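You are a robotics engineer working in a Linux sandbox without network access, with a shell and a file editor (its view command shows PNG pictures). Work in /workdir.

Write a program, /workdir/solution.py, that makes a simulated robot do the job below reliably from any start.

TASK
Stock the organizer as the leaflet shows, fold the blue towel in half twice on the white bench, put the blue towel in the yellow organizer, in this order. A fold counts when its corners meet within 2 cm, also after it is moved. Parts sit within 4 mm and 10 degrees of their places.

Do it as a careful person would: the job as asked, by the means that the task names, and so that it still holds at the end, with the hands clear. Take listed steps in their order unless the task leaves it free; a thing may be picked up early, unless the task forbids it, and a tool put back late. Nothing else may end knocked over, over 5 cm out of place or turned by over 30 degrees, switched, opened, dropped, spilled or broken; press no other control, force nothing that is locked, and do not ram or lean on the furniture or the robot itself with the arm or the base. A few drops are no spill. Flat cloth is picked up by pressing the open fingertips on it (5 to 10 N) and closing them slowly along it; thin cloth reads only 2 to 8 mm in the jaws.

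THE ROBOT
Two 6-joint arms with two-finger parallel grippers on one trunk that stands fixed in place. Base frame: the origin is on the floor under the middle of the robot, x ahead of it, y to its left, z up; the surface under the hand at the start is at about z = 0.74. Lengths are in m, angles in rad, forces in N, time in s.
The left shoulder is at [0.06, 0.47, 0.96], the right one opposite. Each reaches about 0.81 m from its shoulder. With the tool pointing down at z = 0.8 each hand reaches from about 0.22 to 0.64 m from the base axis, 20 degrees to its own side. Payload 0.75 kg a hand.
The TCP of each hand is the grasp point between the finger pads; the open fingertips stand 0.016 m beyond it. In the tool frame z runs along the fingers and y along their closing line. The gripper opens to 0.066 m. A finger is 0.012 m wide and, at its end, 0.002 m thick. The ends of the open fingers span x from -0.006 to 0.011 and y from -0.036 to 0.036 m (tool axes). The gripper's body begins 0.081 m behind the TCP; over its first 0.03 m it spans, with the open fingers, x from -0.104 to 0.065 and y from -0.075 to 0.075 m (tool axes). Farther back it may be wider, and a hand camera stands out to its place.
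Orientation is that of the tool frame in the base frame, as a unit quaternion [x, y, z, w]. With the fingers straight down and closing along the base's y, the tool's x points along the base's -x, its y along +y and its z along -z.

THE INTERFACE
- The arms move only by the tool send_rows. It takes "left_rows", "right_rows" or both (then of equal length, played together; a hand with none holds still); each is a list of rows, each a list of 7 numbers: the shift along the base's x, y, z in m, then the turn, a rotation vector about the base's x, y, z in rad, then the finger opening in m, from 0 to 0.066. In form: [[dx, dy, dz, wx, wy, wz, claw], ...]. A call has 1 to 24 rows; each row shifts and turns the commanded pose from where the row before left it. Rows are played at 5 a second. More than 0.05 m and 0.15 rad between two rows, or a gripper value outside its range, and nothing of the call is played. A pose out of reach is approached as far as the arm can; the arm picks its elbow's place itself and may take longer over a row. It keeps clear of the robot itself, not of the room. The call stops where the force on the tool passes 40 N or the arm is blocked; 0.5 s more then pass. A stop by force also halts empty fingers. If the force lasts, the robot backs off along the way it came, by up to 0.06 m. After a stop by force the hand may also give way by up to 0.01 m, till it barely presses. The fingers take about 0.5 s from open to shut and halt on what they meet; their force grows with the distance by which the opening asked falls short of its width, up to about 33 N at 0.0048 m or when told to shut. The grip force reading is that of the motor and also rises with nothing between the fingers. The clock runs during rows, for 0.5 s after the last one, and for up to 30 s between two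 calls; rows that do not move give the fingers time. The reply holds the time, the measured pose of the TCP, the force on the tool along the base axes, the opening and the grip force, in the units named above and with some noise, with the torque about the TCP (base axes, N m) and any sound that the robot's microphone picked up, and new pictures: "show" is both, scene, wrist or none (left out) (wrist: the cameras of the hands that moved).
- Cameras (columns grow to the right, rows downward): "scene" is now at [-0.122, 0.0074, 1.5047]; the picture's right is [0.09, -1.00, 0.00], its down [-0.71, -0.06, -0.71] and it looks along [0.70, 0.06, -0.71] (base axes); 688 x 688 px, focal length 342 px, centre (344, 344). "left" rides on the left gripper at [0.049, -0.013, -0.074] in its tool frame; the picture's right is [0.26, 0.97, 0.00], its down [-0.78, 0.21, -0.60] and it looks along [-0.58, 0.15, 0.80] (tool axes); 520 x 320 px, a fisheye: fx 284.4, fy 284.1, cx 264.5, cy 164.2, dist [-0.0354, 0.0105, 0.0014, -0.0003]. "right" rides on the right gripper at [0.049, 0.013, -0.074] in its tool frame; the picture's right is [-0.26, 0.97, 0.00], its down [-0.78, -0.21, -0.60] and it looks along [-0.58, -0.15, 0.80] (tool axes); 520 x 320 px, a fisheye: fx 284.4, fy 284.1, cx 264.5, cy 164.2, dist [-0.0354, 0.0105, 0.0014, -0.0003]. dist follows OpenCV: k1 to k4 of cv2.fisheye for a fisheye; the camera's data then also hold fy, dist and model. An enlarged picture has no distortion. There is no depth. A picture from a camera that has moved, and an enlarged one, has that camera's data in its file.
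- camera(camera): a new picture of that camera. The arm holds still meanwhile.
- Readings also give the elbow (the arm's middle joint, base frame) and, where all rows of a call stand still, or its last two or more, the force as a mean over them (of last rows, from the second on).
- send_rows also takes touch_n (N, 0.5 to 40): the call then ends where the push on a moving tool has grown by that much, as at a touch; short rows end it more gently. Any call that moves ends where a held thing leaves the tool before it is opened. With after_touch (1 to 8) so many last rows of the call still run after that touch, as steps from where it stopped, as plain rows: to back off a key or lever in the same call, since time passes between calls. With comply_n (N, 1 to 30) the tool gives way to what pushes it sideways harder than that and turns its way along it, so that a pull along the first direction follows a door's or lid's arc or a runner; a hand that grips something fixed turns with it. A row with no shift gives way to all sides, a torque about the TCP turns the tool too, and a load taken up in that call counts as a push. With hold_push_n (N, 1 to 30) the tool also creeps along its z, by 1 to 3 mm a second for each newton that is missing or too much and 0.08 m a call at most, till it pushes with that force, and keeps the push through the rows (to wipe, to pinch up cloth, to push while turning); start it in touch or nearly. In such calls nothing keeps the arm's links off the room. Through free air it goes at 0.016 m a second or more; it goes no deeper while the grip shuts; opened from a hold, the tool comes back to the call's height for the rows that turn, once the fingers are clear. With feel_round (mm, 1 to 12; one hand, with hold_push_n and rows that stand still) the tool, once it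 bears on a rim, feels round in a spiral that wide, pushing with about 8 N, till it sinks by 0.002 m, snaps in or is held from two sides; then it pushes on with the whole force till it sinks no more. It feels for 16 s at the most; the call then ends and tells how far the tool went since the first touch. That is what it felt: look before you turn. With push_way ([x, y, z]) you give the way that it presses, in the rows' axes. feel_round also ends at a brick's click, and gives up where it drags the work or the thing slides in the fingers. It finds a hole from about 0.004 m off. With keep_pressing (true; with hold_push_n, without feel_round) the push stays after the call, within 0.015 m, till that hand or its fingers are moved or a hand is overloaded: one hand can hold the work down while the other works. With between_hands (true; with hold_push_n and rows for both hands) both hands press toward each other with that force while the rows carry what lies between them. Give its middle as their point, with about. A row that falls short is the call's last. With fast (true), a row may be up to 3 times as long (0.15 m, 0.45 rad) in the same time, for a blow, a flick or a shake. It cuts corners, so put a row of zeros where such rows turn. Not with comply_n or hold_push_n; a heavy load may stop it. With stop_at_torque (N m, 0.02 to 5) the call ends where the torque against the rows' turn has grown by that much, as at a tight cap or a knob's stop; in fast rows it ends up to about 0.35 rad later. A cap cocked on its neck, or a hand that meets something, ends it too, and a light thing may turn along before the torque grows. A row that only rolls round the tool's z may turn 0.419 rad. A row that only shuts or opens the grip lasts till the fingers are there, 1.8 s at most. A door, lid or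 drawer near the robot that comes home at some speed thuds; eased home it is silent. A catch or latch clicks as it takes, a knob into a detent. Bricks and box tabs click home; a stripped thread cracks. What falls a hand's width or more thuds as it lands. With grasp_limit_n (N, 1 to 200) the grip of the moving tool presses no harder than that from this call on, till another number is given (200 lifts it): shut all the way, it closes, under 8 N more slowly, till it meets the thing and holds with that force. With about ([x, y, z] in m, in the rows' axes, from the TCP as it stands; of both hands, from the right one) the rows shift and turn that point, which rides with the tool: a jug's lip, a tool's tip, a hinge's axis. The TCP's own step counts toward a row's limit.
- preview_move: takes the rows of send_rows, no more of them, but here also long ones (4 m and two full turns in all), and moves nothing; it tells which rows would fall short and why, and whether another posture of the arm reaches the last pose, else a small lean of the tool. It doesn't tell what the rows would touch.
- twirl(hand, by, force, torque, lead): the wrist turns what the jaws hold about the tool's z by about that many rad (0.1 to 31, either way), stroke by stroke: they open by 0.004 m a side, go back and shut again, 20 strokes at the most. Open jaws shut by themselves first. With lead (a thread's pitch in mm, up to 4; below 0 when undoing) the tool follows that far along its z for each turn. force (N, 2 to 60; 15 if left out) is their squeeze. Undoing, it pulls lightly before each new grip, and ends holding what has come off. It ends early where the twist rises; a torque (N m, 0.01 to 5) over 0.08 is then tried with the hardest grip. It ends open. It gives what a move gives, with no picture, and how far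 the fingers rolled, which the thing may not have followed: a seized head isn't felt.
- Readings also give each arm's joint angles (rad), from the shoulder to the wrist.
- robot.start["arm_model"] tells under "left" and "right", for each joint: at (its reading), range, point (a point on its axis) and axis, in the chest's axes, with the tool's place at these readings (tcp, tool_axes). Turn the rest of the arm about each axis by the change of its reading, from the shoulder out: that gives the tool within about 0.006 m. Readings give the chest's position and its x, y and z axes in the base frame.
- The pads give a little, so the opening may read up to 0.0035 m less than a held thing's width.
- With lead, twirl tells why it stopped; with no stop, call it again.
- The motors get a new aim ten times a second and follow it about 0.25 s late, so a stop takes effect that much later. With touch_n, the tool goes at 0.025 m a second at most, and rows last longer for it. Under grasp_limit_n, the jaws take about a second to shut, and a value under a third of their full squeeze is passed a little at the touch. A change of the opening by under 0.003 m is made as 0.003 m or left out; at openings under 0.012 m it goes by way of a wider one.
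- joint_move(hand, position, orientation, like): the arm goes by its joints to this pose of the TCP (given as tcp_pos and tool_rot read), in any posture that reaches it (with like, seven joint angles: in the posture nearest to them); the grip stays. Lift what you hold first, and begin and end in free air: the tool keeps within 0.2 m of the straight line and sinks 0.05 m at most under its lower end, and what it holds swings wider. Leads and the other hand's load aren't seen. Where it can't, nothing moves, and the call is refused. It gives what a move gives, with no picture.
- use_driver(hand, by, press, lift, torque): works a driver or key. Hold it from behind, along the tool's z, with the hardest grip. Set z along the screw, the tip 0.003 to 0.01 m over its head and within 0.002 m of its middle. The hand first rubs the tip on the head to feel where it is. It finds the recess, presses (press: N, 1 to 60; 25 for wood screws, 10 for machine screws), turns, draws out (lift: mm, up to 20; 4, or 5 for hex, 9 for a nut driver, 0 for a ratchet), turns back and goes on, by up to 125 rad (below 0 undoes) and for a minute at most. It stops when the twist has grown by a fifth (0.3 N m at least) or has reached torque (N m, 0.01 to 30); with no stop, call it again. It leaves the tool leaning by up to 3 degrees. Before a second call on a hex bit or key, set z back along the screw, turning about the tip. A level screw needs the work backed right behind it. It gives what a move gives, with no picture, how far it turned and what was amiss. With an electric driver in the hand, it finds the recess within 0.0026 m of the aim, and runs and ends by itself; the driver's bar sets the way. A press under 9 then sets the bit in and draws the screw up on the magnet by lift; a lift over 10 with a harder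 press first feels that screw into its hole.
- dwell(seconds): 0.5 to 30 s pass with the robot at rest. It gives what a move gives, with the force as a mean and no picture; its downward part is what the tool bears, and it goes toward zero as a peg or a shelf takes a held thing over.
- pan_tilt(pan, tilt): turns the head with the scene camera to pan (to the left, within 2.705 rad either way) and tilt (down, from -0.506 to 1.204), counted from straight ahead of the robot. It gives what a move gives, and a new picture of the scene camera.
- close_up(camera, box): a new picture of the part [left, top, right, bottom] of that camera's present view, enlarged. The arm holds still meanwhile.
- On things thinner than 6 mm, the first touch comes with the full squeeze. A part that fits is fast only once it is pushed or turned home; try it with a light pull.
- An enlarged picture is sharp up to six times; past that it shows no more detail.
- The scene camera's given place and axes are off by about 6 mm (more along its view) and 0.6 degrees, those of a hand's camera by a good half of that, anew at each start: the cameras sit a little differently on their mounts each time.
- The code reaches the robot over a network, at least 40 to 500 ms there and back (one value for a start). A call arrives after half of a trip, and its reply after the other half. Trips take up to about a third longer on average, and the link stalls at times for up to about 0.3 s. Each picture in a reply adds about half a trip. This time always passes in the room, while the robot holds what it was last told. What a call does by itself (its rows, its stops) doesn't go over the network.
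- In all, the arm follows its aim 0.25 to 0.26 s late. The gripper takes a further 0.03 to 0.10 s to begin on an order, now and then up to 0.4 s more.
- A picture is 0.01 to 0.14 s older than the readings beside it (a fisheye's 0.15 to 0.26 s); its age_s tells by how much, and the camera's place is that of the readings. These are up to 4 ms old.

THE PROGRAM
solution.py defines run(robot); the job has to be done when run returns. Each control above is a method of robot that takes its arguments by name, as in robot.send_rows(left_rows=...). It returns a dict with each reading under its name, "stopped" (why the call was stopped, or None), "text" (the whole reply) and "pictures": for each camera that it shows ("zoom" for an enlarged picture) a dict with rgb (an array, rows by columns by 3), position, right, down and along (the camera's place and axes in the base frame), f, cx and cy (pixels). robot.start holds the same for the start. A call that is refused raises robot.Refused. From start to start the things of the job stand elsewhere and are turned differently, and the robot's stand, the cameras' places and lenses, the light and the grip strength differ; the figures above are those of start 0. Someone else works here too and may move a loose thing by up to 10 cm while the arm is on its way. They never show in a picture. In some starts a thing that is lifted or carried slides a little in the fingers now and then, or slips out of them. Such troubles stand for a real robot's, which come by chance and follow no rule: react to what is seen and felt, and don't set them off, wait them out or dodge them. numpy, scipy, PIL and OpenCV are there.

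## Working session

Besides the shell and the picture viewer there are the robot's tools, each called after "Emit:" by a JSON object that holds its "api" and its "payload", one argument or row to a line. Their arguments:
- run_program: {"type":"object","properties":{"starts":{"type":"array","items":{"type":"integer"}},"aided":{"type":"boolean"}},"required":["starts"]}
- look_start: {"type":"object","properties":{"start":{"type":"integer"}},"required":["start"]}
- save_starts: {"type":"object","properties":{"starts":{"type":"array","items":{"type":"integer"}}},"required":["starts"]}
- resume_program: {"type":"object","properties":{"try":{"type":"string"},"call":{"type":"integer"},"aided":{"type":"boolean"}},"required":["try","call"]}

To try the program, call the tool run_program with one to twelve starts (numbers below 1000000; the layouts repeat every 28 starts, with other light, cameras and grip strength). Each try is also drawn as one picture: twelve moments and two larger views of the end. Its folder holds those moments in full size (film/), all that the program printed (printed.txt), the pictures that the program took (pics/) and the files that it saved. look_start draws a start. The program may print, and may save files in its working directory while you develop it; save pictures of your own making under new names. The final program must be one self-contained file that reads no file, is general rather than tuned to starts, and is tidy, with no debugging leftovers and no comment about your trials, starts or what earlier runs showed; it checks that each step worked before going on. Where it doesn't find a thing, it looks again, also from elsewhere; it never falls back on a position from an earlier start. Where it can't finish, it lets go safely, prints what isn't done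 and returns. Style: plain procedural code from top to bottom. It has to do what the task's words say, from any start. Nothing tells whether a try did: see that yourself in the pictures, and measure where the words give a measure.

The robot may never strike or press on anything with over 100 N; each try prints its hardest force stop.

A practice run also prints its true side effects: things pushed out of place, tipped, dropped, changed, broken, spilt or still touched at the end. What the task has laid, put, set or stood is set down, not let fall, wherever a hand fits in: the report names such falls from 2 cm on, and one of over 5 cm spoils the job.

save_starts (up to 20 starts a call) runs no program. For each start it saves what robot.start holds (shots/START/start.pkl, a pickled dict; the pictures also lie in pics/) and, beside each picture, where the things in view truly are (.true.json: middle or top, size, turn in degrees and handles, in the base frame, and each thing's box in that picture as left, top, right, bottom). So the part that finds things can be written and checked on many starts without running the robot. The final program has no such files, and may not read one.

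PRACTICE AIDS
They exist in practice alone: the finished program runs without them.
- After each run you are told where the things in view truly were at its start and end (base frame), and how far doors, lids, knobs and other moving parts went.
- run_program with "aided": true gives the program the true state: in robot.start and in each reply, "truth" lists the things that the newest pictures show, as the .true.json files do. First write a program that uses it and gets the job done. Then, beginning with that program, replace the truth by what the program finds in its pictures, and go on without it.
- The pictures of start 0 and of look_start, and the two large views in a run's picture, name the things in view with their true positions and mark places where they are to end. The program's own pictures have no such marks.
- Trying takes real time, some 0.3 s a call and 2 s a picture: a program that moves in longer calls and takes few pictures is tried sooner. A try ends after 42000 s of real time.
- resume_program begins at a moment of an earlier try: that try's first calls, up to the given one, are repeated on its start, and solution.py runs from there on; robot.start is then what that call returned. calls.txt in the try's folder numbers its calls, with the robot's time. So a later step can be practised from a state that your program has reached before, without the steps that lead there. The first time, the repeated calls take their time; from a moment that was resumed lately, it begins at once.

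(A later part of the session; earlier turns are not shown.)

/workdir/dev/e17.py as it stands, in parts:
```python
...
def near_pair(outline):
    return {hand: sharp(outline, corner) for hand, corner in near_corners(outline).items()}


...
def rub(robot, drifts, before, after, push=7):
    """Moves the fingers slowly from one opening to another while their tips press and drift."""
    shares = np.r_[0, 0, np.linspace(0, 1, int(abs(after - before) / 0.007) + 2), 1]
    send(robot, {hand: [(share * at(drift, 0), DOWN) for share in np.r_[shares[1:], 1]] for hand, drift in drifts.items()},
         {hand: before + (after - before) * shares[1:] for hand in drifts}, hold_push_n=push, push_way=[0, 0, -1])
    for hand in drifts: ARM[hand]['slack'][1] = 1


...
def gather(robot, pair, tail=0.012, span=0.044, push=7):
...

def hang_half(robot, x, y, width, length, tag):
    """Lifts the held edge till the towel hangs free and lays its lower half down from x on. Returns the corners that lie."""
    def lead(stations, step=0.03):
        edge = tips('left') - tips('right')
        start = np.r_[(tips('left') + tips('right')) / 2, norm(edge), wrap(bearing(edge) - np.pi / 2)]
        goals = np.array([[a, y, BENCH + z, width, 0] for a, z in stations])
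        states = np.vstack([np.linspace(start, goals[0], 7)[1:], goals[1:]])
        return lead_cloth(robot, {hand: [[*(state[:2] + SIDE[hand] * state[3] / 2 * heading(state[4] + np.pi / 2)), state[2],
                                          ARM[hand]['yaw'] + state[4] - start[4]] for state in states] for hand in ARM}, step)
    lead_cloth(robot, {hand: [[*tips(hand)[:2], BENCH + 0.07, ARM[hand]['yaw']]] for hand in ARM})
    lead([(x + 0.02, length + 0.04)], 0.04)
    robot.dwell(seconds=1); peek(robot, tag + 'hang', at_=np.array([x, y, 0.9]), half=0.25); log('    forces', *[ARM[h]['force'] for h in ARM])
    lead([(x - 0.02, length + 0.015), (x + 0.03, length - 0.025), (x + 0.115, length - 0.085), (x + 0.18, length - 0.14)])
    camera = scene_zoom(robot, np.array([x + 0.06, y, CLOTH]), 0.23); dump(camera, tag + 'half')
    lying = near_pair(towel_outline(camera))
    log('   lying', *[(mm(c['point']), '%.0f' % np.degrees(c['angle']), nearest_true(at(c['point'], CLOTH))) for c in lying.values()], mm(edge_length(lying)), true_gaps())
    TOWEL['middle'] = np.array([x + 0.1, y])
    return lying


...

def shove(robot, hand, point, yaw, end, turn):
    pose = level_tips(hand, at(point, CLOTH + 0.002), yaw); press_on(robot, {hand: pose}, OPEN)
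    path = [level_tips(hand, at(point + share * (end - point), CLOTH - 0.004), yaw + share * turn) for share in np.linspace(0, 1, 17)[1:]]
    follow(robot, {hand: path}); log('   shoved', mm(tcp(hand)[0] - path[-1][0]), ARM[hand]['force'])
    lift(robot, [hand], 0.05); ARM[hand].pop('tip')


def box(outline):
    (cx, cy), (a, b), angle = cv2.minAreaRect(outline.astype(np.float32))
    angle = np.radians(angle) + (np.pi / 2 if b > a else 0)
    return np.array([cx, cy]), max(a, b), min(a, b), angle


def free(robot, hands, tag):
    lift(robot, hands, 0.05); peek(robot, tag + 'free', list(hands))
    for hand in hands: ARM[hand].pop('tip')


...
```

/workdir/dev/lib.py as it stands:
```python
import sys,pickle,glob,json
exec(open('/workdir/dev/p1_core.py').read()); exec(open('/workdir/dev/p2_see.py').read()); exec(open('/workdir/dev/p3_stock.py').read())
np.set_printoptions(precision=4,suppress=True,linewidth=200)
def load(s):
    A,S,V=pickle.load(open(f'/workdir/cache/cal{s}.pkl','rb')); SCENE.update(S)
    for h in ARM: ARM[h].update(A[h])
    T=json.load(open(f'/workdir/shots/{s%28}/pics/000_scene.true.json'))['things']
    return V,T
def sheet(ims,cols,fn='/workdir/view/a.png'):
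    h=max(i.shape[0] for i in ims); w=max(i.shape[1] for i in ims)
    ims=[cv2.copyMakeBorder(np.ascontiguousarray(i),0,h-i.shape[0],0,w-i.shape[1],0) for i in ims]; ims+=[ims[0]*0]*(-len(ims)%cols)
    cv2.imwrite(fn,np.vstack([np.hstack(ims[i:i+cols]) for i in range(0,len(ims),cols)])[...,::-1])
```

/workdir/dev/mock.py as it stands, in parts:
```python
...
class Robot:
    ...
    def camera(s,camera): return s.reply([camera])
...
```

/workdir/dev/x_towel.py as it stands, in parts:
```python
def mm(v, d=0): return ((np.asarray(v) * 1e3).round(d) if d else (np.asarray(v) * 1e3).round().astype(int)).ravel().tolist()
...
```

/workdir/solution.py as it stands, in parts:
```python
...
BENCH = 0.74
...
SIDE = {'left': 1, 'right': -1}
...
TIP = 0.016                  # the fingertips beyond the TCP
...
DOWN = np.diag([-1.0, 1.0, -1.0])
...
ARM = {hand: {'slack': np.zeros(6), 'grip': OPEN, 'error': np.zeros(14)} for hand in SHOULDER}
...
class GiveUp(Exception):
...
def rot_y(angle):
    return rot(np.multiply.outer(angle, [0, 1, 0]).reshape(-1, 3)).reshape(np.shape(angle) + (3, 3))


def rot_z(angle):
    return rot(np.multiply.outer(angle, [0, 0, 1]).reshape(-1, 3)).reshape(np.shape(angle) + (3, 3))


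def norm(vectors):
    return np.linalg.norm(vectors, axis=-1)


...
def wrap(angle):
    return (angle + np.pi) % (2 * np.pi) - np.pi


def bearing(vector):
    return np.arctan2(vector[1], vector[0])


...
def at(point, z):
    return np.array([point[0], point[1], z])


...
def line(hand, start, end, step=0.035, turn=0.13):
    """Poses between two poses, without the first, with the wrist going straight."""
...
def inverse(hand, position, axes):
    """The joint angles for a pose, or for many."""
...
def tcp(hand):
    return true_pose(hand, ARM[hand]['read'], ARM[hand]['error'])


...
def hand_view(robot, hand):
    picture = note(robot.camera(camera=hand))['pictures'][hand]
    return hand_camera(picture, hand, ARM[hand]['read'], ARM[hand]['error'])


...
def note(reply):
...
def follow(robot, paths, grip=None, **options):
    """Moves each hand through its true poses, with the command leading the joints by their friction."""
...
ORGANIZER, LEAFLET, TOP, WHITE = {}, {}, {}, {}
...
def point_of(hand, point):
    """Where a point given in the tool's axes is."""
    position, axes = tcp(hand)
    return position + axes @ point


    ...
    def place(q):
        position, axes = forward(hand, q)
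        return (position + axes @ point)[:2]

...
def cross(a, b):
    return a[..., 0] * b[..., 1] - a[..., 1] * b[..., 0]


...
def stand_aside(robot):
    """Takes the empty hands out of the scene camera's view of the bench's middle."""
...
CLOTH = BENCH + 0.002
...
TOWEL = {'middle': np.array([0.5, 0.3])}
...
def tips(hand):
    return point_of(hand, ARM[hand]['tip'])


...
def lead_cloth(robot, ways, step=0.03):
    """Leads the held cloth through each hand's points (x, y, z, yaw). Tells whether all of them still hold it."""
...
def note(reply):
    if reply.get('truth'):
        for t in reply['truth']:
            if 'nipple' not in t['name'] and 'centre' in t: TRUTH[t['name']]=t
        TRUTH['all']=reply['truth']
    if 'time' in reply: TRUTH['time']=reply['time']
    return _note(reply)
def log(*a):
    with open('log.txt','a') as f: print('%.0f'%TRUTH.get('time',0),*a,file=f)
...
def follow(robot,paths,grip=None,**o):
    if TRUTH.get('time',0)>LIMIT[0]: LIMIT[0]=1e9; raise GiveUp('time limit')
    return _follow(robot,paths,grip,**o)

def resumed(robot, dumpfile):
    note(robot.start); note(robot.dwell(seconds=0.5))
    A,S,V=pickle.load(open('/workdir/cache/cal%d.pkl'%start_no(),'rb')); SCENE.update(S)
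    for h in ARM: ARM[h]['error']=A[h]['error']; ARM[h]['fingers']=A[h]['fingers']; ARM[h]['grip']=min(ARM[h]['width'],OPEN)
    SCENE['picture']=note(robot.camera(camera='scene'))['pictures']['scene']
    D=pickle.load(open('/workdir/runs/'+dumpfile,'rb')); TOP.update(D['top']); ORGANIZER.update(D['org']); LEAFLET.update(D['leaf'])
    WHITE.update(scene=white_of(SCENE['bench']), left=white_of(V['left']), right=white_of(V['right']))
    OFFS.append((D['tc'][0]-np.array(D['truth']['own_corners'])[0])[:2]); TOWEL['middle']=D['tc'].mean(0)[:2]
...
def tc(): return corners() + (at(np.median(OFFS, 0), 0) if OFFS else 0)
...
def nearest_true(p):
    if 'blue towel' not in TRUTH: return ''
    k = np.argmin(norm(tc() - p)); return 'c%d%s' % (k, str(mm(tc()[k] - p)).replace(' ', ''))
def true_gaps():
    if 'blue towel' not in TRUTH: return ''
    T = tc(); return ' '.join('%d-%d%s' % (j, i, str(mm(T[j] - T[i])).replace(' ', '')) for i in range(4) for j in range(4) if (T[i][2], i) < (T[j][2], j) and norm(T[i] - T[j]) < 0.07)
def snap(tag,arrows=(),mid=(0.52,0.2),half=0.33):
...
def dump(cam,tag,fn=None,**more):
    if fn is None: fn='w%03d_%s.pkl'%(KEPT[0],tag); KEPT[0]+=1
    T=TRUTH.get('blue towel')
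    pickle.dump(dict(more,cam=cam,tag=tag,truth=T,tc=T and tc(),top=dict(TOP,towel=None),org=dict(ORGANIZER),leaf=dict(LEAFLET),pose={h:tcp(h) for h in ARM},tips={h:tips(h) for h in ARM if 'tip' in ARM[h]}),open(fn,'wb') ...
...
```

```bash
cd /workdir; sed -n 300,570p dev/p5_towel.py; cat dev/e12.py
```

```text
def within_reach(hand, points):
    return (0.2 < norm(points - SHOULDER[hand][:2])) & (norm(points - SHOULDER[hand][:2]) < 0.655)


def trail(body, way, lengths):
    """A flat thing is dragged by a point, its middle lying at body from there. Returns its turn and its travel."""
    arm = 1.2 * norm(body)
    before = wrap(bearing(-body) - way)
    after = 2 * np.arctan(np.tan(before / 2) * np.exp(-lengths / arm))
    return after - before, lengths + arm * np.log(np.cos(before / 2) ** 2 / np.cos(after / 2) ** 2)


def possible_drags(hand, hull, centre, corner):
    """For each drag by this corner that the room allows: its end, the towel's turn and the towel's travel."""
    point, lengths, drags = corner['point'], np.arange(0.04, 0.5, 0.025), []
    least = min(room_at(hull).min() - 0.02, 0.0)
    for way in bearing(point - centre) + np.radians(np.arange(-90, 91, 10)):
        turns, travels = trail(centre - point, way, lengths)
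        ends = point + lengths[:, None] * heading(way)
        hulls = ends[:, None] + (hull - point) @ np.swapaxes(rot_z(turns), 1, 2)[:, :2, :2]
        fine = (room_at(hulls).min(1) > least) & (room_at(ends) > 0.035) & within_reach(hand, ends) & (organizer_gap(ends) > 0.055)
        for k in range(np.argmin(np.r_[fine, False])):
            drags.append({'hand': hand, 'corner': corner, 'end': ends[k], 'turn': turns[k], 'travel': travels[k],
                          'way': way, 'hull': hulls[k], 'body': centre - point})
    return drags


def carried(drag, points):
    return drag['end'] + (points - drag['corner']['point']) @ rot_z(drag['turn'])[:2, :2].T


def plan_drag(outline, history):
    """The drag that pulls out the most cloth or brings a corner to the right hand, also counting the next one. Or None."""
    hull = cv2.approxPolyDP(cv2.convexHull(outline.astype(np.float32)), 0.006, True)[:, 0].astype(float)
    centre, corners = centre_of(outline), outline_corners(outline)
    for corner in corners:
        out = unit(corner['point'] - centre)
        corner['short'] = max(norm(SIDES) - np.ptp(hull @ out), 0)
        corner['fresh'] = 1 / (1 + 3 * sum(weight * max(out @ way, 0) ** 4 for way, weight in history))

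    def gain(drag):
        corner, right = drag['corner'], SHOULDER['right'][:2]
        spread = min(drag['travel'], 1.6 * corner['short'] + 0.02, 0.28)
        handed = ramp(norm(drag['end'] - right), 0.68, 0.6) - ramp(norm(corner['point'] - right), 0.68, 0.6)
        return corner['quality'] * corner['fresh'] * (spread + 0.25 * max(handed, 0)) * (1 - 0.25 * abs(drag['turn']))

    best = (0, None)
    for corner in corners:
        hand = next((hand for hand in ARM if can_take(hand, corner, 0)), None)
        drags = sorted(possible_drags(hand, hull, centre, corner) if hand else [], key=lambda drag: -gain(drag))
        for drag in drags[:6] + drags[6::12]:
            later = [0]
            for other in corners:
                moved = dict(other, point=carried(drag, other['point']))
                if other is not corner and other['quality'] > 0.25 and within_reach('left', moved['point']) and room_at(moved['point']) > 0.01:
                    later += map(gain, possible_drags('left', drag['hull'], carried(drag, centre), moved))
            score = gain(drag) + 0.3 * max(later) + 0.1 * min(room_at(drag['hull']).min(), 0)
            if score > best[0]:
                best = (score, drag)
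    return best[1]


def drag_towel(robot, drag):
    hand, corner = drag['hand'], drag['corner']
    if not take_corner(robot, hand, corner, drag['turn']):
        return False
    start, way = tips(hand)[:2], []
    length = norm(drag['end'] - start)
    for gone in np.linspace(0, length, 8)[1:]:
        way.append([*(start + gone * unit(drag['end'] - start)), CLOTH + min(0.014, 0.004 + 0.2 * (length - gone)),
                    ARM[hand]['yaw'] + trail(drag['body'], drag['way'], gone)[0]])
    if lead_cloth(robot, {hand: way}) and ARM[hand]['inner']:
        outward = -ARM[hand]['inner'] * heading(ARM[hand]['yaw'] + np.pi / 2)
        lay_corners(robot, {hand: (tips(hand)[:2], tips(hand)[:2] + 0.015 * outward)}, CLOTH + 0.003)
    else:
        let_go(robot, [hand])
    TOWEL['middle'] = carried(drag, corner['point'] + drag['body'])
    return True


def turn_for(pair):
    return wrap(np.pi / 2 - bearing(pair['left']['point'] - pair['right']['point']))


def best_pair(outline):
    """The two corners, one for each hand, that most likely are the ends of one edge. Returns that likelihood too."""
    corners, best = outline_corners(outline), (0, None)
    for pair in ({'right': right, 'left': left} for right in corners for left in corners if left is not right):
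        edge, turn = bearing(pair['left']['point'] - pair['right']['point']), turn_for(pair)
        angles = np.array([wrap(edge - bearing(pair['right']['inward'])), wrap(bearing(pair['left']['inward']) - edge - np.pi)])
        square = np.exp(-np.sum(((angles * np.sign(angles.sum()) - np.pi / 4) / 0.55) ** 2))
        score = (np.sqrt(pair['left']['quality'] * pair['right']['quality']) * (0.25 + 0.75 * square) * (1 - 0.1 * abs(turn))
                 * ramp(edge_length(pair), 0.18, 0.27) * ramp(edge_length(pair), 0.36, 0.34))
        if score > best[0] and abs(turn) < 1.9 and all(can_take(hand, pair[hand], turn) for hand in ARM):
            best = (score, pair)
    return best


def lead_edge(robot, stations, width, step=0.03):
    """Carries the edge held by both hands through stations (x, z over the bench), square to the robot and so wide."""
    edge, middle = tips('left') - tips('right'), fold_corner()[1] + 0.01 + width / 2
    start = np.r_[(tips('left') + tips('right')) / 2, norm(edge), wrap(bearing(edge) - np.pi / 2)]
    goals = np.array([[x, middle, BENCH + z, width, 0] for x, z in stations])
    states = np.vstack([np.linspace(start, goals[0], 7)[1:], goals[1:]])
    return lead_cloth(robot, {hand: [[*(state[:2] + SIDE[hand] * state[3] / 2 * heading(state[4] + np.pi / 2)), state[2],
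                                      ARM[hand]['yaw'] + state[4] - start[4]] for state in states] for hand in ARM}, step)


def fold_corner():
    """Where the towel's near right corner is to lie for folding."""
    return np.array([max(TOP['edges'][0] + 0.035, 0.27), max(organizer_corners()[:, 1].max() + 0.05, -0.015)])


def hang_and_lay(robot, width, length):
    """Lifts the held edge till the towel hangs free and lays its lower half down. Returns the corners that lie, or None."""
    x, y = fold_corner()
    lead_cloth(robot, {hand: [[*tips(hand)[:2], BENCH + 0.07, ARM[hand]['yaw']]] for hand in ARM})
    if not lead_edge(robot, [(x + 0.02, length + 0.04)], width, 0.04):
        return None
    robot.dwell(seconds=1)
    wide(robot, 'curtain')  #dev
    ahead, stations = 0.18, [(x - 0.025, length + 0.01), (x + 0.03, length - 0.03), (x + 0.115, length - 0.09)]
    for _ in range(3):
        if not lead_edge(robot, stations + [(x + ahead, length - 0.155)], width):
            return None
        camera = scene_zoom(robot, np.array([x + 0.06, y + 0.16, CLOTH]), 0.23)
        outline = towel_outline(camera)
        if outline is None:
            return None
        lying = near_corners(outline)
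        short = x - min(corner['point'][0] for corner in lying.values())
        dump(camera, 'half'); log('   lying', *[(mm(c['point']), '%.0f' % np.degrees(c['angle']), mm(c['straight']), nearest_true(at(c['point'], CLOTH))) for c in lying.values()], mm(edge_length(lying)))
        if short < 0.012 or x + ahead > 0.6:
            break
        ahead, stations = min(ahead + short, 0.61 - x), []
    TOWEL['middle'] = np.array([x + 0.12, y + 0.16])
    return lying


def lay_rest(robot):
    """Lays the rest of the towel down behind the part that lies, and lets go."""
    lead_cloth(robot, {hand: [[min(tips(hand)[0] + 0.06, 0.62), tips(hand)[1], BENCH + 0.07, ARM[hand]['yaw']]] for hand in ARM})
    let_go(robot, list(ARM), 0.03)


def spread_towel(robot, pair):
    """Hangs the towel from two corners and lays it down, so that its other two lie flat in front of the robot."""
    if not take_corner(robot, 'right', pair['right'], turn_for(pair)):
        return
    if not take_corner(robot, 'left', pair['left'], turn_for(pair)):
        return let_go(robot, ['right'])
    hang_and_lay(robot, np.clip(norm(tips('left') - tips('right')) - 0.004, 0.24, 0.3), 0.32)
    lay_rest(robot)


# ---------------------------------------------------------------- folding the towel

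def full_edge(pair):
    """Which of the towel's sides lies flat between these corners, or None."""
    side = int(edge_length(pair) > 0.306)
    square = all(abs(corner['angle'] - np.pi / 2) < 0.36 for corner in pair.values())
    return side if square and -0.024 < edge_length(pair) - SIDES[side] < 0.009 else None


def fold_once(robot, pair):
    """Hangs the towel from these corners, lays half of it down and brings them onto the two that lie."""
    width, length = np.roll(SIDES, full_edge(pair))
    inside = {}
    for hand in ('right', 'left'):
        drift = 0.011 * len(inside) * unit(pair['right']['point'] - pair['left']['point'])
        if not nip(robot, hand, pair[hand], turn_for(pair), drift=drift):
            return let_go(robot, list(inside)) if inside else None
        inside[hand] = held_inside(robot, hand, pair[hand])
    held = width - inside['right'][0] - inside['left'][1]
    log('  held width', mm([held, norm(tips('left') - tips('right'))]))
    lying = hang_and_lay(robot, held - 0.006, length)
    if lying is None or abs(edge_length(lying) - width) > 0.03:
        return lay_rest(robot)
    places = {hand: held_place(lying[hand], inside[hand]) for hand in ARM}
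    excess = max(norm(places['left'] - places['right']) - held + 0.002, 0) * unit(places['left'] - places['right'])
    places = {hand: place - SIDE[hand] * excess / 2 for hand, place in places.items()}
    if not lead_cloth(robot, {hand: [[place[0] + x, place[1], BENCH + z, ARM[hand]['yaw']] for x, z in ((0.085, 0.11), (0.02, 0.04))]
                              for hand, place in places.items()}):
        return let_go(robot, list(ARM))
    wide(robot, 'low', 0.76)  #dev
    lay_corners(robot, {hand: (places[hand], places[hand] - (norm(inside[hand]) + 0.001) * lying[hand]['inward']) for hand in ARM}, CLOTH + 0.005)
    TOWEL['middle'] = fold_corner() + [0.08, 0.16]
    return True


def fold_again(robot, outline):
    """Brings the two left corners of the folded towel onto its two right ones."""
    pair = near_corners(outline)
    if not nip(robot, 'left', pair['left'], -np.pi / 2, layers=2):
        return False
    inside, yaw = held_inside(robot, 'left', pair['left']), ARM['left']['yaw']
    place, start = held_place(pair['right'], inside[::-1]), tips('left')[:2]
    way = [[*(start + share * (place - start)), BENCH + height * edge_length(pair), yaw - turned * np.pi / 2]
           for share, height, turned in ((0.2, 0.22, 0.15), (0.5, 0.44, 0.5), (0.8, 0.34, 0.85), (0.94, 0.15, 1))]
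    if not lead_cloth(robot, {'left': way}):
        return let_go(robot, ['left'])
    wide(robot, 'f2', 0.76)  #dev
    lay_corners(robot, {'left': (place, place - (norm(inside) + 0.001) * pair['right']['inward'])}, CLOTH + 0.008)
    TOWEL['middle'] = pair['right']['point'] + 0.08
    return True


def box_of(outline):
    """The sides of the smallest box round an outline, the shorter first, and the share of it that the outline fills."""
    sides = np.sort(cv2.minAreaRect(outline.astype(np.float32))[1])
    return sides, area_of(outline) / sides.prod()


def fold_towel(robot):
    """Opens the heap, folds the towel twice and returns its outline."""
    history, least = [], 0.2
    for _ in range(24):
        outline = look_at_towel(robot)
        pair = near_corners(outline)
        log('LOOK', 'area %.2f' % (area_of(outline) / SIDES.prod()), mm(edge_length(pair)), ['%.0f' % np.degrees(c['angle']) for c in pair.values()], [mm(c['straight']) for c in pair.values()])
        if (full_edge(pair) is not None and area_of(outline) > 0.6 * SIDES.prod() and min(min(c['straight']) for c in pair.values()) > 0.04
                and all(room_at(pair[hand]['point']) > 0.01 and grip_yaw(hand, pair[hand], turn_for(pair)) is not None for hand in ARM)):
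            snap('fold', [(pair['right']['point'], pair['left']['point'])])
            if fold_once(robot, pair):
                outline = look_at_towel(robot)
                snap('F1'); log('FOLD1', true_gaps(), box_of(outline))
                if fold_again(robot, outline):
                    outline = look_at_towel(robot)
                    snap('F2'); log('FOLD2', true_gaps(), box_of(outline))
                    return outline
            continue
        score, pair = best_pair(outline)
        drag = plan_drag(outline, history) if score < least else None
        if drag is not None:
            snap('drag %.2f' % score, [(drag['corner']['point'], drag['end'])])
            turn = drag['turn'] * drag_towel(robot, drag)
            history = [(rot_z(turn)[:2, :2] @ way, 0.6 * weight) for way, weight in history + [(-unit(drag['body']), 1.6)]]
            least *= 0.75
        elif pair is not None:
            snap('pair %.2f' % score, [(pair['right']['point'], pair['left']['point'])])
            spread_towel(robot, pair)
            history, least = [], 0.2
        else:
            break
    raise GiveUp('the towel could not be folded')


# ---------------------------------------------------------------- putting the towel away

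def put_towel_in(robot, outline):
    """Carries the folded towel by its four corners and lays it in the tray, ending beside the shortest nipples."""
    corner, half = near_corners(outline)['right'], norm(SIDES) / 4
    way, tray = heading(ORGANIZER['pose'][2] + 0.75 * np.pi), on_organizer([0.063, 0], 0)[:2]
    turn = wrap(2 * (bearing(way) - bearing(corner['inward']))) / 2
    if not nip(robot, 'right', corner, turn, layers=4):
        return False
    inside, yaw, start = norm(held_inside(robot, 'right', corner)), ARM['right']['yaw'], tips('right')[:2]
    lead_cloth(robot, {'right': [[*(start + 0.03 * corner['inward']), BENCH + 0.08, yaw]]})
    wide(robot, 'lifted', 0.76)  #dev
    lead_cloth(robot, {'right': [[*(start + 0.12 * corner['inward']), BENCH + 0.2, yaw], [*(start + 0.13 * corner['inward']), BENCH + 0.28, yaw]]})
    lead_cloth(robot, {'right': [[*(tray - 0.125 * way), BENCH + z, yaw + turn] for z in (0.28, 2 * half - inside + 0.01)]})
    robot.dwell(seconds=1)
    dump(scene_zoom(robot, at(tray, 0.83), 0.25), 'hang')
    lead_cloth(robot, {'right': [[*(tray + x * way), FLOOR + z - inside / 2, yaw + turn] for x, z in ((-0.07, 0.18), (0.0, 0.125), (0.06, 0.06))]}, 0.02)
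    lay_corners(robot, {'right': (tray + (half - inside) * way, tray + (half + 0.001) * way)}, FLOOR + 0.009)
    TOWEL['middle'] = tray
    return True

def run(robot):
    begin(robot); LIMIT[0] = TRUTH['time'] + 300
    try:
        look_over_bench(robot); home = ORGANIZER['pose']
        back = make_room(robot)
        outline = fold_towel(robot)
        if put_towel_in(robot, outline):
            outline = look_at_towel(robot); snap('T', mid=(0.52, -0.15)); log('PUT', true_gaps(), box_of(outline), mm(in_organizer(centre_of(outline))))
            log('BACK', slide_back(robot, back), mm(ORGANIZER['pose'] - home), true_gaps())
    except GiveUp as e: log('GIVEUP', e)
```

```bash
cd /workdir
cat runs/032*/log.txt | cut -c1-220; python3 - <<'E'
import pickle,glob
f=sorted(glob.glob('/workdir/runs/032*/top*.pkl'))[2]
D=pickle.load(open(f,'rb')); print(D['truth']); print(D['org']['pose'], D['top']['edges'])
E
cat dev/mv.py dev/t14.py
```

```text
195 TOP 0 F1 0.51 [314, 308, 749, 285, 18, 749, 291, 4, 741, 311, 301, 741]
195 FOLD1 1-2[-6,14,8] 0-3[3,7,8] (array([0.3835, 0.1512]), 0.3086389899253845, 0.17351911962032318, np.float64(1.4729471278134778))
202     down ([1, -1, -3], [-7, -3, -2])
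206    shoved [3, -2, 2] [-17.4  15.5  10.3]
211 TOP 1 shoved 0.5 [382, -18, 749, 663, -35, 750, 676, -29, 741, 389, -20, 741]
211 SHOVED 1-2[-13,-6,9] 0-3[-7,2,8] (array([0.5305, 0.0548]), 0.30083492398262024, 0.16919776797294617, np.float64(3.0754533142337843))
211     lean left 0.2999999999999996
211     lean right 0.4999999999999998
218     down ([1, 1, -2], [-1, -3, 13]) ([1, 1, 0], [7, -4, -5])
218    S0 [382, -18, 749, 663, -35, 750, 676, -29, 741, 389, -20, 741] [0.066, 0.066] 1-2[-13,-6,9] 0-3[-7,2,8]
222   STOP stopped in row 8 (right hand): the held thing left the tool; the commanded pose is now the
223    straddled (0.0027, [28], 'c3[-7,-131,0]') (0.0027, [27], 'c3[-3,-2,0]')
223    S1 [398, -7, 762, 661, -30, 748, 677, -23, 741, 401, -5, 764] [0.0027, 0.0027] 3-0[3,2,2] 1-2[-16,-7,7]
228    F2hang [386, 2, 1046, 427, -22, 812, 424, 32, 758, 389, 4, 1048] [] 3-0[3,2,2]
228     forces [ 1.1  0.8 -7.4] [ -9.9 -16.4  -8.7]
233    lying ([416, 159], '100', 'c2[-33,-128,5]') ([387, 38], '101', 'c2[-4,-7,5]') [124] 3-0[3,1,3]
238    placed [0, -1, 1] [0, -1, 0]
238    F2low [405, 37, 744, 439, -13, 741, 382, 33, 748, 411, 37, 744] [0.0027, 0.0027] 2-0[-23,-4,4] 3-0[6,0,0] 0-1[-34,50,3] 3-1[-28,50,3] 2-3[-29,-4,4]
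242    F2open [406, 45, 743, 442, -14, 741, 387, 31, 741, 413, 44, 743] [0.05, 0.0498] 3-0[7,-1,0] 0-1[-36,59,2] 3-1[-29,58,2] 0-2[19,14,2] 3-2[26,13,2]
246    F2free [401, 38, 743, 441, -21, 741, 382, 23, 744, 410, 35, 743] [0.05, 0.05] 2-0[-19,-15,1] 3-0[9,-3,0] 3-1[-31,56,2] 2-3[-28,-12,1]
251 TOP 2 F2 0.29 [400, 38, 743, 440, -21, 741, 381, 23, 744, 409, 35, 743]
251 FOLD2 2-0[-19,-15,1] 3-0[9,-3,0] 3-1[-31,56,2] 2-3[-28,-12,1] (array([0.477 , 0.0721]), 0.19064056873321533, 0.18145440518856049, np.float64(0.05275879828517774))
251     lean right 0.2
258     down ([2, 2, 0], [8, -3, 1])
258    T0 [400, 38, 743, 440, -21, 741, 382, 22, 742, 410, 34, 744] [0.066] 3-0[10,-4,1] 3-1[-30,55,3] 0-2[18,16,1] 3-2[28,12,2]
265    straddled (0.003, [37], 'c0[-7,-2,10]')
265    T1 [407, 45, 758, 438, -18, 741, 391, 29, 775, 415, 47, 768] [0.003] 2-0[-16,-16,17] 3-0[8,2,10] 2-3[-24,-18,7]
268    Tup [425, 52, 823, 439, -21, 741, 408, 32, 834, 432, 51, 833] [0.003] 2-0[-17,-20,11] 3-0[7,-1,10] 2-3[-24,-19,1]
272    Thang [618, -140, 1001, 646, -200, 796, 607, -162, 1012, 618, -136, 1014] [0.0027] 2-0[-11,-22,11] 3-0[0,4,13] 3-2[11,26,2]
279    Tlow [529, -304, 759, 662, -197, 745, 528, -319, 781, 535, -296, 767] [0.0027] 2-0[-1,-15,22] 3-0[6,8,8] 2-3[-7,-23,14]
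284    Tfree [523, -310, 757, 662, -197, 745, 533, -329, 776, 533, -300, 768] [0.0503] 2-0[10,-19,19] 3-0[10,10,11] 2-3[0,-29,8]
288 TOP 3 T 0.25 [523, -310, 757, 662, -197, 745, 533, -329, 776, 533, -300, 768]
288 PUT 2-0[10,-19,19] 3-0[10,10,11] 2-3[0,-29,8] (array([ 0.587 , -0.2019]), 0.2326536625623703, 0.17398673295974731, np.float64(0.6805782734208016)) [90, 26]
{'name': 'blue towel', 'centre': [0.473, 0.086, 0.748], 'corners': [[0.404, 0.154, 0.753], [0.374, 0.027, 0.744], [0.541, -0.002, 0.743], [0.541, 0.168, 0.749]], 'top_z': 0.776, 'own_corners': [[0.393, 0.042, 0.743], [0.433, -0.017, 0.741], [0.374, 0.027, 0.744], [0.402, 0.039, 0.743]], 'lies_open': 0.29}
[ 0.51165172 -0.24212049  0.15332963] [ 0.2516137  -0.42618948 -0.86719414]
# mv.py RUN_startN cols width names... : montage of dumps by tag or topNN
import sys; exec(open('/workdir/dev/lib.py').read())
run,cols,W=sys.argv[1],int(sys.argv[2]),int(sys.argv[3]); H=W*3//4; ims=[]
for tag in sys.argv[4:]:
  for fn in ([f'/workdir/runs/{run}/{tag}.pkl'] if tag.startswith('top') else sorted(glob.glob(f'/workdir/runs/{run}/w*_{tag}.pkl'))):
    d=pickle.load(open(fn,'rb')); im=d['cam']['rgb'].copy()
    if d.get('tc') is not None:
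      for k,p in enumerate(project(d['cam'],d['tc'])):
        p=np.clip(p,-999,2000); cv2.circle(im,tuple(int(v) for v in p),5,(255,0,0),1); cv2.putText(im,str(k),(int(p[0])+8,int(p[1])+k*6-6),0,0.6,(255,0,0),2)
    im=cv2.resize(im,(W,W*im.shape[0]//im.shape[1]),interpolation=cv2.INTER_AREA)
    if im.shape[0]>H: o=(im.shape[0]-H)//2; im=im[o:o+H].copy()
    cv2.putText(im,tag+' '+d['tag']*tag.startswith('top'),(3,14),0,0.5,(0,255,0),1); ims.append(im)
sheet(ims,cols)

_run = run
def rect(x0, y0, x1, y1):
    P = np.array([(x0, y0), (x1, y0), (x1, y1), (x0, y1)])
    return np.vstack([np.linspace(a, b, int(norm(a - b) / 0.002), endpoint=False) for a, b in zip(P, np.roll(P, -1, 0))])
def run(robot):
    global look_at_towel, towel_outline
    D = pickle.load(open('/workdir/runs/026_start0/top02.pkl', 'rb'))
    TOP.update(D['top']); outs = [towel_outline(D["cam"])]*4 + [rect(0.28, -0.01, 0.45, 0.285), rect(0.28, -0.01, 0.45, 0.285), rect(0.345, -0.02, 0.64, 0.145), rect(0.345, -0.02, 0.64, 0.145), rect(0.345, -0.02, 0.5, 0.145), rect(0.5, -0.3, 0.65, -0.14)]
    def look_at_towel(robot):
        stand_aside(robot); TOWEL['camera'] = D['cam']; return outs.pop(0)
    towel_outline = lambda cam: outs.pop(0)
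    _run(robot)
```

```bash
cd /workdir; ls runs | grep 032; python3 dev/mv.py $(ls runs | grep 032 | head -1) 3 560 top01 S1_s F2hang_s F2half F2low_s top02
```

```text
032_start0
```

View /workdir/view/a.png

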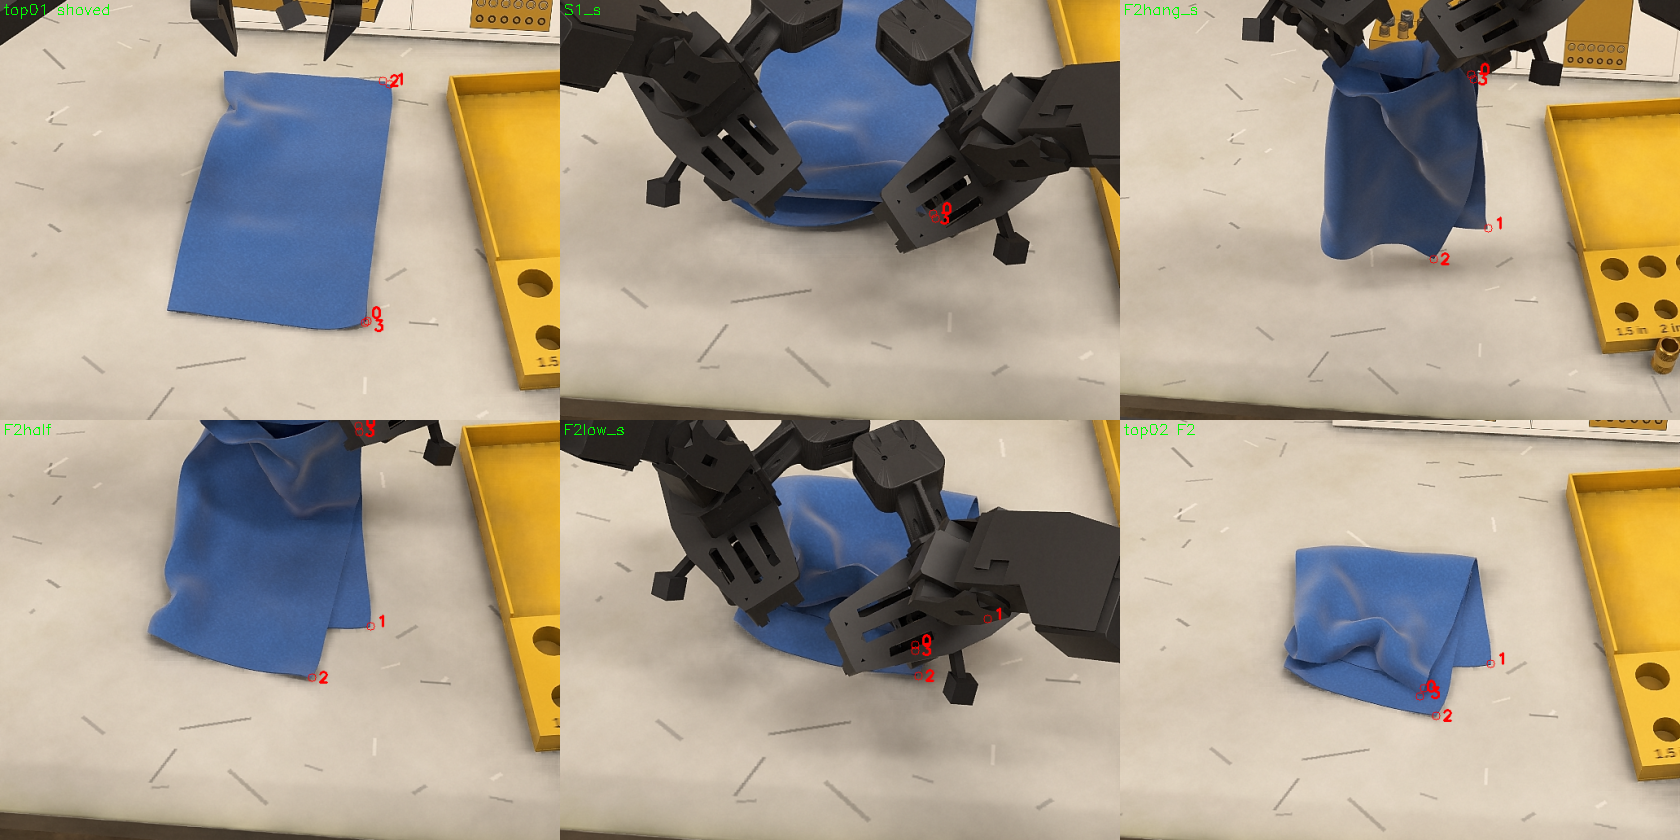

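```bash
cd /workdir; python3 - <<'E'
s=open('dev/e17.py').read()
head=s[:s.index('def hang_half')]+s[s.index('def shove'):s.index('def run(robot)')]
open('dev/y_grips.py','w').write(head)
E
cat > dev/b.sh <<'E'
#!/bin/bash
# b.sh expfile... : build solution.py from the parts + dev helpers + experiment
cd /workdir; cat dev/p[0-8]_*.py dev/x_*.py > solution.py; for f in "$@"; do cat dev/$f >> solution.py; done
E
cat > dev/e18.py <<'E'

def rolled(way, roll, yaw):
    return rot_z(way) @ rot_y(-roll) @ rot_z(yaw - way) @ DOWN


def finger(side, opening):
    return np.array([0.0025, side * (opening / 2 + 0.0025), TIP])


def rel(hand, corner, tip):
    T = tc(); P = point_of(hand, tip); u = corner['inward']
    near = [k for k in range(4) if norm(T[k] - P) < 0.07]
    return ' '.join('c%d%s' % (k, str(mm([(T[k] - P)[:2] @ u, cross(u, (T[k] - P)[:2]), T[k][2] - BENCH])).replace(' ', '')) for k in near) + ' tip%s' % str(mm([(P[:2] - corner['point']) @ u, cross(u, P[:2] - corner['point']), P[2] - BENCH])).replace(' ', '')


def look(robot, tag, pair, tipz):
    for h in pair: dump(hand_view(robot, h), tag + '_' + h[0])
    robot and note(robot.camera(camera='scene'))
    log('   ', tag, *[h[0] + ' %.4f ' % ARM[h]['width'] + rel(h, pair[h], tipz[h]) + ' |' for h in pair])


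def scoop(robot, pair, roll, stations, tag, opening=0.03):
    axes, side = {}, {}
    for hand, corner in pair.items():
        way = bearing(corner['inward']); yaw = way - SIDE[hand] * np.pi / 2
        axes[hand] = rolled(way, roll, yaw); side[hand] = -np.sign(axes[hand][2, 1]); ARM[hand].update(yaw=yaw, lean=0)
    def pose(hand, s, h, opening):
        return at(pair[hand]['point'] + s * pair[hand]['inward'], BENCH + h) - axes[hand] @ finger(side[hand], opening), axes[hand]
    log('   q', *[np.round(inverse(h, *pose(h, -0.01, 0, opening)), 2) for h in pair])
    low = {h: finger(side[h], opening) for h in pair}
    follow(robot, {h: line(h, tcp(h), pose(h, -0.012, 0.12, opening), 0.048) + line(h, pose(h, -0.012, 0.12, opening), pose(h, -0.012, 0.03, opening), 0.048) for h in pair}, grip=opening)
    follow(robot, {h: line(h, tcp(h), pose(h, -0.012, 0.008, opening), 0.02) for h in pair})
    follow(robot, {h: line(h, tcp(h), pose(h, -0.012, -0.002, opening), 0.006) for h in pair}); look(robot, tag + 'a', pair, low)
    for k, group in enumerate(stations):
        follow(robot, {h: [pose(h, s, z, opening) for s, z in group] for h in pair}); look(robot, tag + 'bcde'[k], pair, low)
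    s, z = stations[-1][-1]; openings = np.linspace(opening, 0, 5)[1:]
    follow(robot, {h: [pose(h, s, z, o) for o in np.r_[openings, 0]] for h in pair}, grip=np.r_[openings, 0])
    low = {h: finger(side[h], 0) for h in pair}
    follow(robot, {h: line(h, tcp(h), pose(h, s + 0.01, 0.06, 0), 0.015) for h in pair}); look(robot, tag + 'up', pair, low)
    follow(robot, {h: line(h, tcp(h), pose(h, s - 0.005, 0.004, 0), 0.015) for h in pair})
    follow(robot, {h: [pose(h, a, b, o) for a, b, o in ((s - 0.005, 0.004, 0.008), (s - 0.005, 0.004, 0.016), (s - 0.015, 0.004, 0.016), (-0.003, 0.003, 0.016), (-0.015, 0.004, 0.016), (-0.02, 0.03, 0.016))] for h in pair}, grip=[0.008] + [0.016] * 5)


def run(robot):
    resumed(robot, '026_start0/top03.pkl')
    try:
        outline = look_at_towel(robot); middle, long, short, angle = box(outline); along = np.pi / 2 + wrap(2 * (angle - np.pi / 2)) / 2
        shove(robot, 'left', middle, along - np.pi, np.array([0.385 + short / 2, 0.10]), np.pi / 2 - along)
        TOWEL['middle'] = np.array([0.48, 0.1])
        trials = [('A', 0.65, [[(-0.004, -0.002), (0.004, -0.002)], [(0.008, 0.004), (0.012, 0.009), (0.017, 0.014)], [(0.023, 0.013), (0.028, 0.009)]]),
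                  ('B', 0.65, [[(-0.004, -0.002), (0.004, -0.002), (0.012, -0.002), (0.024, -0.002)]]),
                  ('O', 0.066, 18)]
        for tag, a, b in trials:
            outline = look_at_towel(robot); pair = near_pair(outline); snap(tag); before = tc()
            log('TRIAL', tag, true_gaps(), *[nearest_true(at(c['point'], CLOTH)) for c in pair.values()])
            if tag != 'O':
                scoop(robot, pair, a, b, tag)
            else:
                gather(robot, pair, 0.012, a, b); place = {h: tips(h)[:2] for h in ARM}
                lead_cloth(robot, {h: [[*place[h], BENCH + 0.06, ARM[h]['yaw']]] for h in ARM}, 0.015); look(robot, 'Oup', pair, {h: ARM[h]['tip'] for h in ARM})
                lead_cloth(robot, {h: [[*place[h], BENCH + z, ARM[h]['yaw']] for z in (0.01, 0.002)] for h in ARM}, 0.015)
                rub(robot, {hand: -a / 2 * pair[hand]['inward'] for hand in ARM}, 0, a, 8)
                free(robot, ARM, 'O')
        outline = look_at_towel(robot); snap('end'); log(true_gaps())
    except GiveUp as e: log('GIVEUP', e)
E
cat > dev/t18.py <<'E'

_run = run
def rect(x0, y0, x1, y1):
    P = np.array([(x0, y0), (x1, y0), (x1, y1), (x0, y1)])
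    return np.vstack([np.linspace(a, b, int(norm(a - b) / 0.002), endpoint=False) for a, b in zip(P, np.roll(P, -1, 0))])
def run(robot):
    global look_at_towel, towel_outline
    D = pickle.load(open('/workdir/runs/026_start0/top02.pkl', 'rb'))
    TOP.update(D['top']); outs = [rect(0.28, -0.01, 0.45, 0.285)] + [rect(0.385, -0.05, 0.55, 0.25)] * 10
    def look_at_towel(robot):
        stand_aside(robot); TOWEL['camera'] = D['cam']; return outs.pop(0)
    towel_outline = lambda cam: outs.pop(0)
    _run(robot)
E
cat dev/mock.py; dev/b.sh y_grips.py e18.py t18.py; python3 dev/mock.py 0 | tail -40; dev/b.sh y_grips.py e18.py
```

```text
# mock.py start : dry-runs solution.py with a kinematic robot and stored pictures (catches python errors / row limits)
import sys,os,pickle,json,runpy,copy,glob,numpy as np,cv2
from scipy.spatial.transform import Rotation as Rot
s=int(sys.argv[1]); S=pickle.load(open(f'/workdir/shots/{s}/start.pkl','rb'))
S['truth']=json.load(open(f'/workdir/shots/{s}/pics/000_scene.true.json'))['things']+[{'name':'yellow organizer','top':[0.5,0,0.744],'yaw':-90}]
class Refused(Exception): pass
class Robot:
    Refused=Refused
    def __init__(s):
        s.start=S; s.t=0; s.n=0; s.pics=0
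        s.P={h:[np.array(S[h+'_tcp_pos']),Rot.from_quat(S[h+'_tool_rot']),0.066] for h in('left','right')}
    def reply(s,show=()):
        s.n+=1
        if s.n>3000: raise SystemExit('too many calls')
        r={k:v for k,v in S.items() if k!='pictures'}; r.update(time=s.t,stopped=None,text='',pictures={})
        for h,(p,R,g) in s.P.items(): r.update({h+'_tcp_pos':list(p),h+'_tool_rot':list(R.as_quat()),h+'_grip_width':max(g,float(os.environ.get('W',0.002)))})
        for c in show:
            P=dict(S['pictures'][c]); s.pics+=1
            if c!='scene':
                M=s.P[c][1]*Rot.from_quat(S[c+'_tool_rot']).inv()
                P['position']=s.P[c][0]+M.apply(np.array(P['position'])-S[c+'_tcp_pos'])
                for k in('right','down','along'): P[k]=M.apply(np.array(P[k]))
            r['pictures'][c]=P
        return r
    def send_rows(s,left_rows=None,right_rows=None,show=None,fast=False,**kw):
        bad=set(kw)-{'touch_n','hold_push_n','feel_round','grasp_limit_n','comply_n','push_way','after_touch','about','keep_pressing'}; assert not bad,bad
        json.dumps([left_rows,right_rows,kw]); hs=[]
        for h,rows in(('left',left_rows),('right',right_rows)):
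            if rows is None: continue
            assert 1<=len(rows)<=24; hs.append(h); k=3 if fast else 1
            for r in rows:
                assert np.linalg.norm(r[:3])<=0.05*k and np.linalg.norm(r[3:6])<=0.15*k and 0<=r[6]<=0.066,r
                s.P[h]=[s.P[h][0]+r[:3],Rot.from_rotvec(r[3:6])*s.P[h][1],r[6]]
            n=len(rows)
        s.t+=0.2*n+0.8
        return s.reply({None:[],'none':[],'wrist':hs,'scene':['scene'],'both':hs+['scene']}[show])
    def pan_tilt(s,pan,tilt): return s.reply(['scene'])
    def camera(s,camera): return s.reply([camera])
    def preview_move(s,**k): return {"text":"ok"}
    def dwell(s,seconds): s.t+=seconds; return s.reply()
    def close_up(s,camera,box):
        P=s.reply([camera])['pictures'][camera]; l,t,r,b=box; assert r>l>=0 and b>t>=0,box
        N=688 if camera=='scene' else 520; k=N/max(r-l,b-t)
        P['rgb']=cv2.resize(P['rgb'][t:b,l:r],None,fx=k,fy=k,interpolation=cv2.INTER_CUBIC); P.update(f=P['f']*k,cx=(P['cx']-l)*k,cy=(P['cy']-t)*k); P.pop('dist',None); P.pop('fy',None)
        return {'pictures':{'zoom':P},'stopped':None,'text':'','truth':S['truth']}
d=f'/tmp/mock/999_start{s}'; os.system(f'rm -rf {d}; mkdir -p {d}'); os.chdir(d)
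R=Robot(); runpy.run_path('/workdir/solution.py')['run'](R); print('mock ok: calls',R.n,'sim s',round(R.t),'pics',R.pics)
mock ok: calls 79 sim s 98 pics 37
```

```bash
cd /workdir; grep -E " q |TRIAL" /tmp/mock/999_start0/log.txt | cut -c1-200
```

```text
20 TRIAL A  c1[26,35,22] c2[132,290,-1]
20    q [-0.51  0.43  2.41 -2.67  0.36 -1.8 ] [ 0.96  0.65  1.86 -1.64  0.1   0.21]
47 TRIAL B  c1[26,35,22] c2[132,290,-1]
47    q [-0.51  0.43  2.41 -2.67  0.36 -1.8 ] [ 0.96  0.65  1.86 -1.64  0.1   0.21]
72 TRIAL O  c1[26,35,22] c2[132,290,-1]
```

Emit:
{"api": "resume_program", "payload": {
  "try": "026_start0",
  "call": 90,
  "aided": true
}}

```text
start 0: the program ran to its end; ended at 298 s after 80 calls; force stops 0; side effects: none; picture: runs/033_start0/film.png
truly, at the start (base frame, m): yellow organizer middle [0.462, 0.026, 0.755], turned -81.0 degrees; brass pipe nipple middle [0.318, -0.196, 0.759], turned -177.0 degrees; brass pipe nipple middle [0.632, -0.241, 0.765], turned 127.0 degrees; brass pipe nipple middle [0.553, -0.187, 0.772], turned 106.0 degrees; brass pipe nipple middle [0.576, -0.286, 0.778], turned -31.0 degrees; brass pipe nipple middle [0.661, -0.173, 0.784], turned -54.0 degrees; brass pipe nipple middle [0.438, -0.279, 0.791], turned -87.0 degrees; black pipe nipple middle [0.552, -0.35, 0.759], turned -84.0 degrees; black pipe nipple middle [0.343, -0.355, 0.765], turned -179.0 degrees; black pipe nipple middle [0.451, -0.177, 0.772], turned -65.0 degrees; black pipe nipple middle [0.296, -0.277, 0.778], turned 66.0 degrees; black pipe nipple middle [0.35, -0.257, 0.784], turned 119.0 degrees; black pipe nipple middle [0.504, -0.215, 0.791], turned 176.0 degrees; blue towel middle [0.475, 0.37, 0.755], its own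 corners [[0.439, 0.372, 0.741], [0.402, 0.289, 0.764], [0.508, 0.244, 0.741], [0.585, 0.468, 0.741]], 36% lying open; white bench top [0.595, 0.215, 0.74], turned -90.0 degrees; yellow organizer top [0.516, 0.034, 0.744], turned -81.0 degrees
truly, at the end (base frame, m): yellow organizer middle [0.509, -0.238, 0.755], turned -81.0 degrees; brass pipe nipple middle [0.318, -0.196, 0.759], turned -177.0 degrees; brass pipe nipple middle [0.654, -0.355, 0.765], turned 128.0 degrees; brass pipe nipple middle [0.58, -0.367, 0.772], turned 111.0 degrees; brass pipe nipple middle [0.601, -0.364, 0.778], turned -8.0 degrees; brass pipe nipple middle [0.694, -0.348, 0.784], turned -63.0 degrees; brass pipe nipple middle [0.456, -0.387, 0.791], turned -92.0 degrees; black pipe nipple middle [0.557, -0.373, 0.759], turned -83.0 degrees; black pipe nipple middle [0.341, -0.359, 0.765], turned 176.0 degrees; black pipe nipple middle [0.485, -0.386, 0.772], turned -69.0 degrees; black pipe nipple middle [0.296, -0.277, 0.778], turned 66.0 degrees; black pipe nipple middle [0.374, -0.403, 0.784], turned 113.0 degrees; black pipe nipple middle [0.532, -0.378, 0.791], turned 171.0 degrees; blue towel middle [0.447, 0.111, 0.745], its own corners [[0.415, 0.212, 0.741], [0.403, 0.007, 0.741], [0.435, -0.002, 0.741], [0.412, 0.205, 0.741]], 43% lying open; white bench top [0.595, 0.215, 0.74], turned -90.0 degrees; yellow organizer top [0.564, -0.229, 0.744], turned -81.0 degrees
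```

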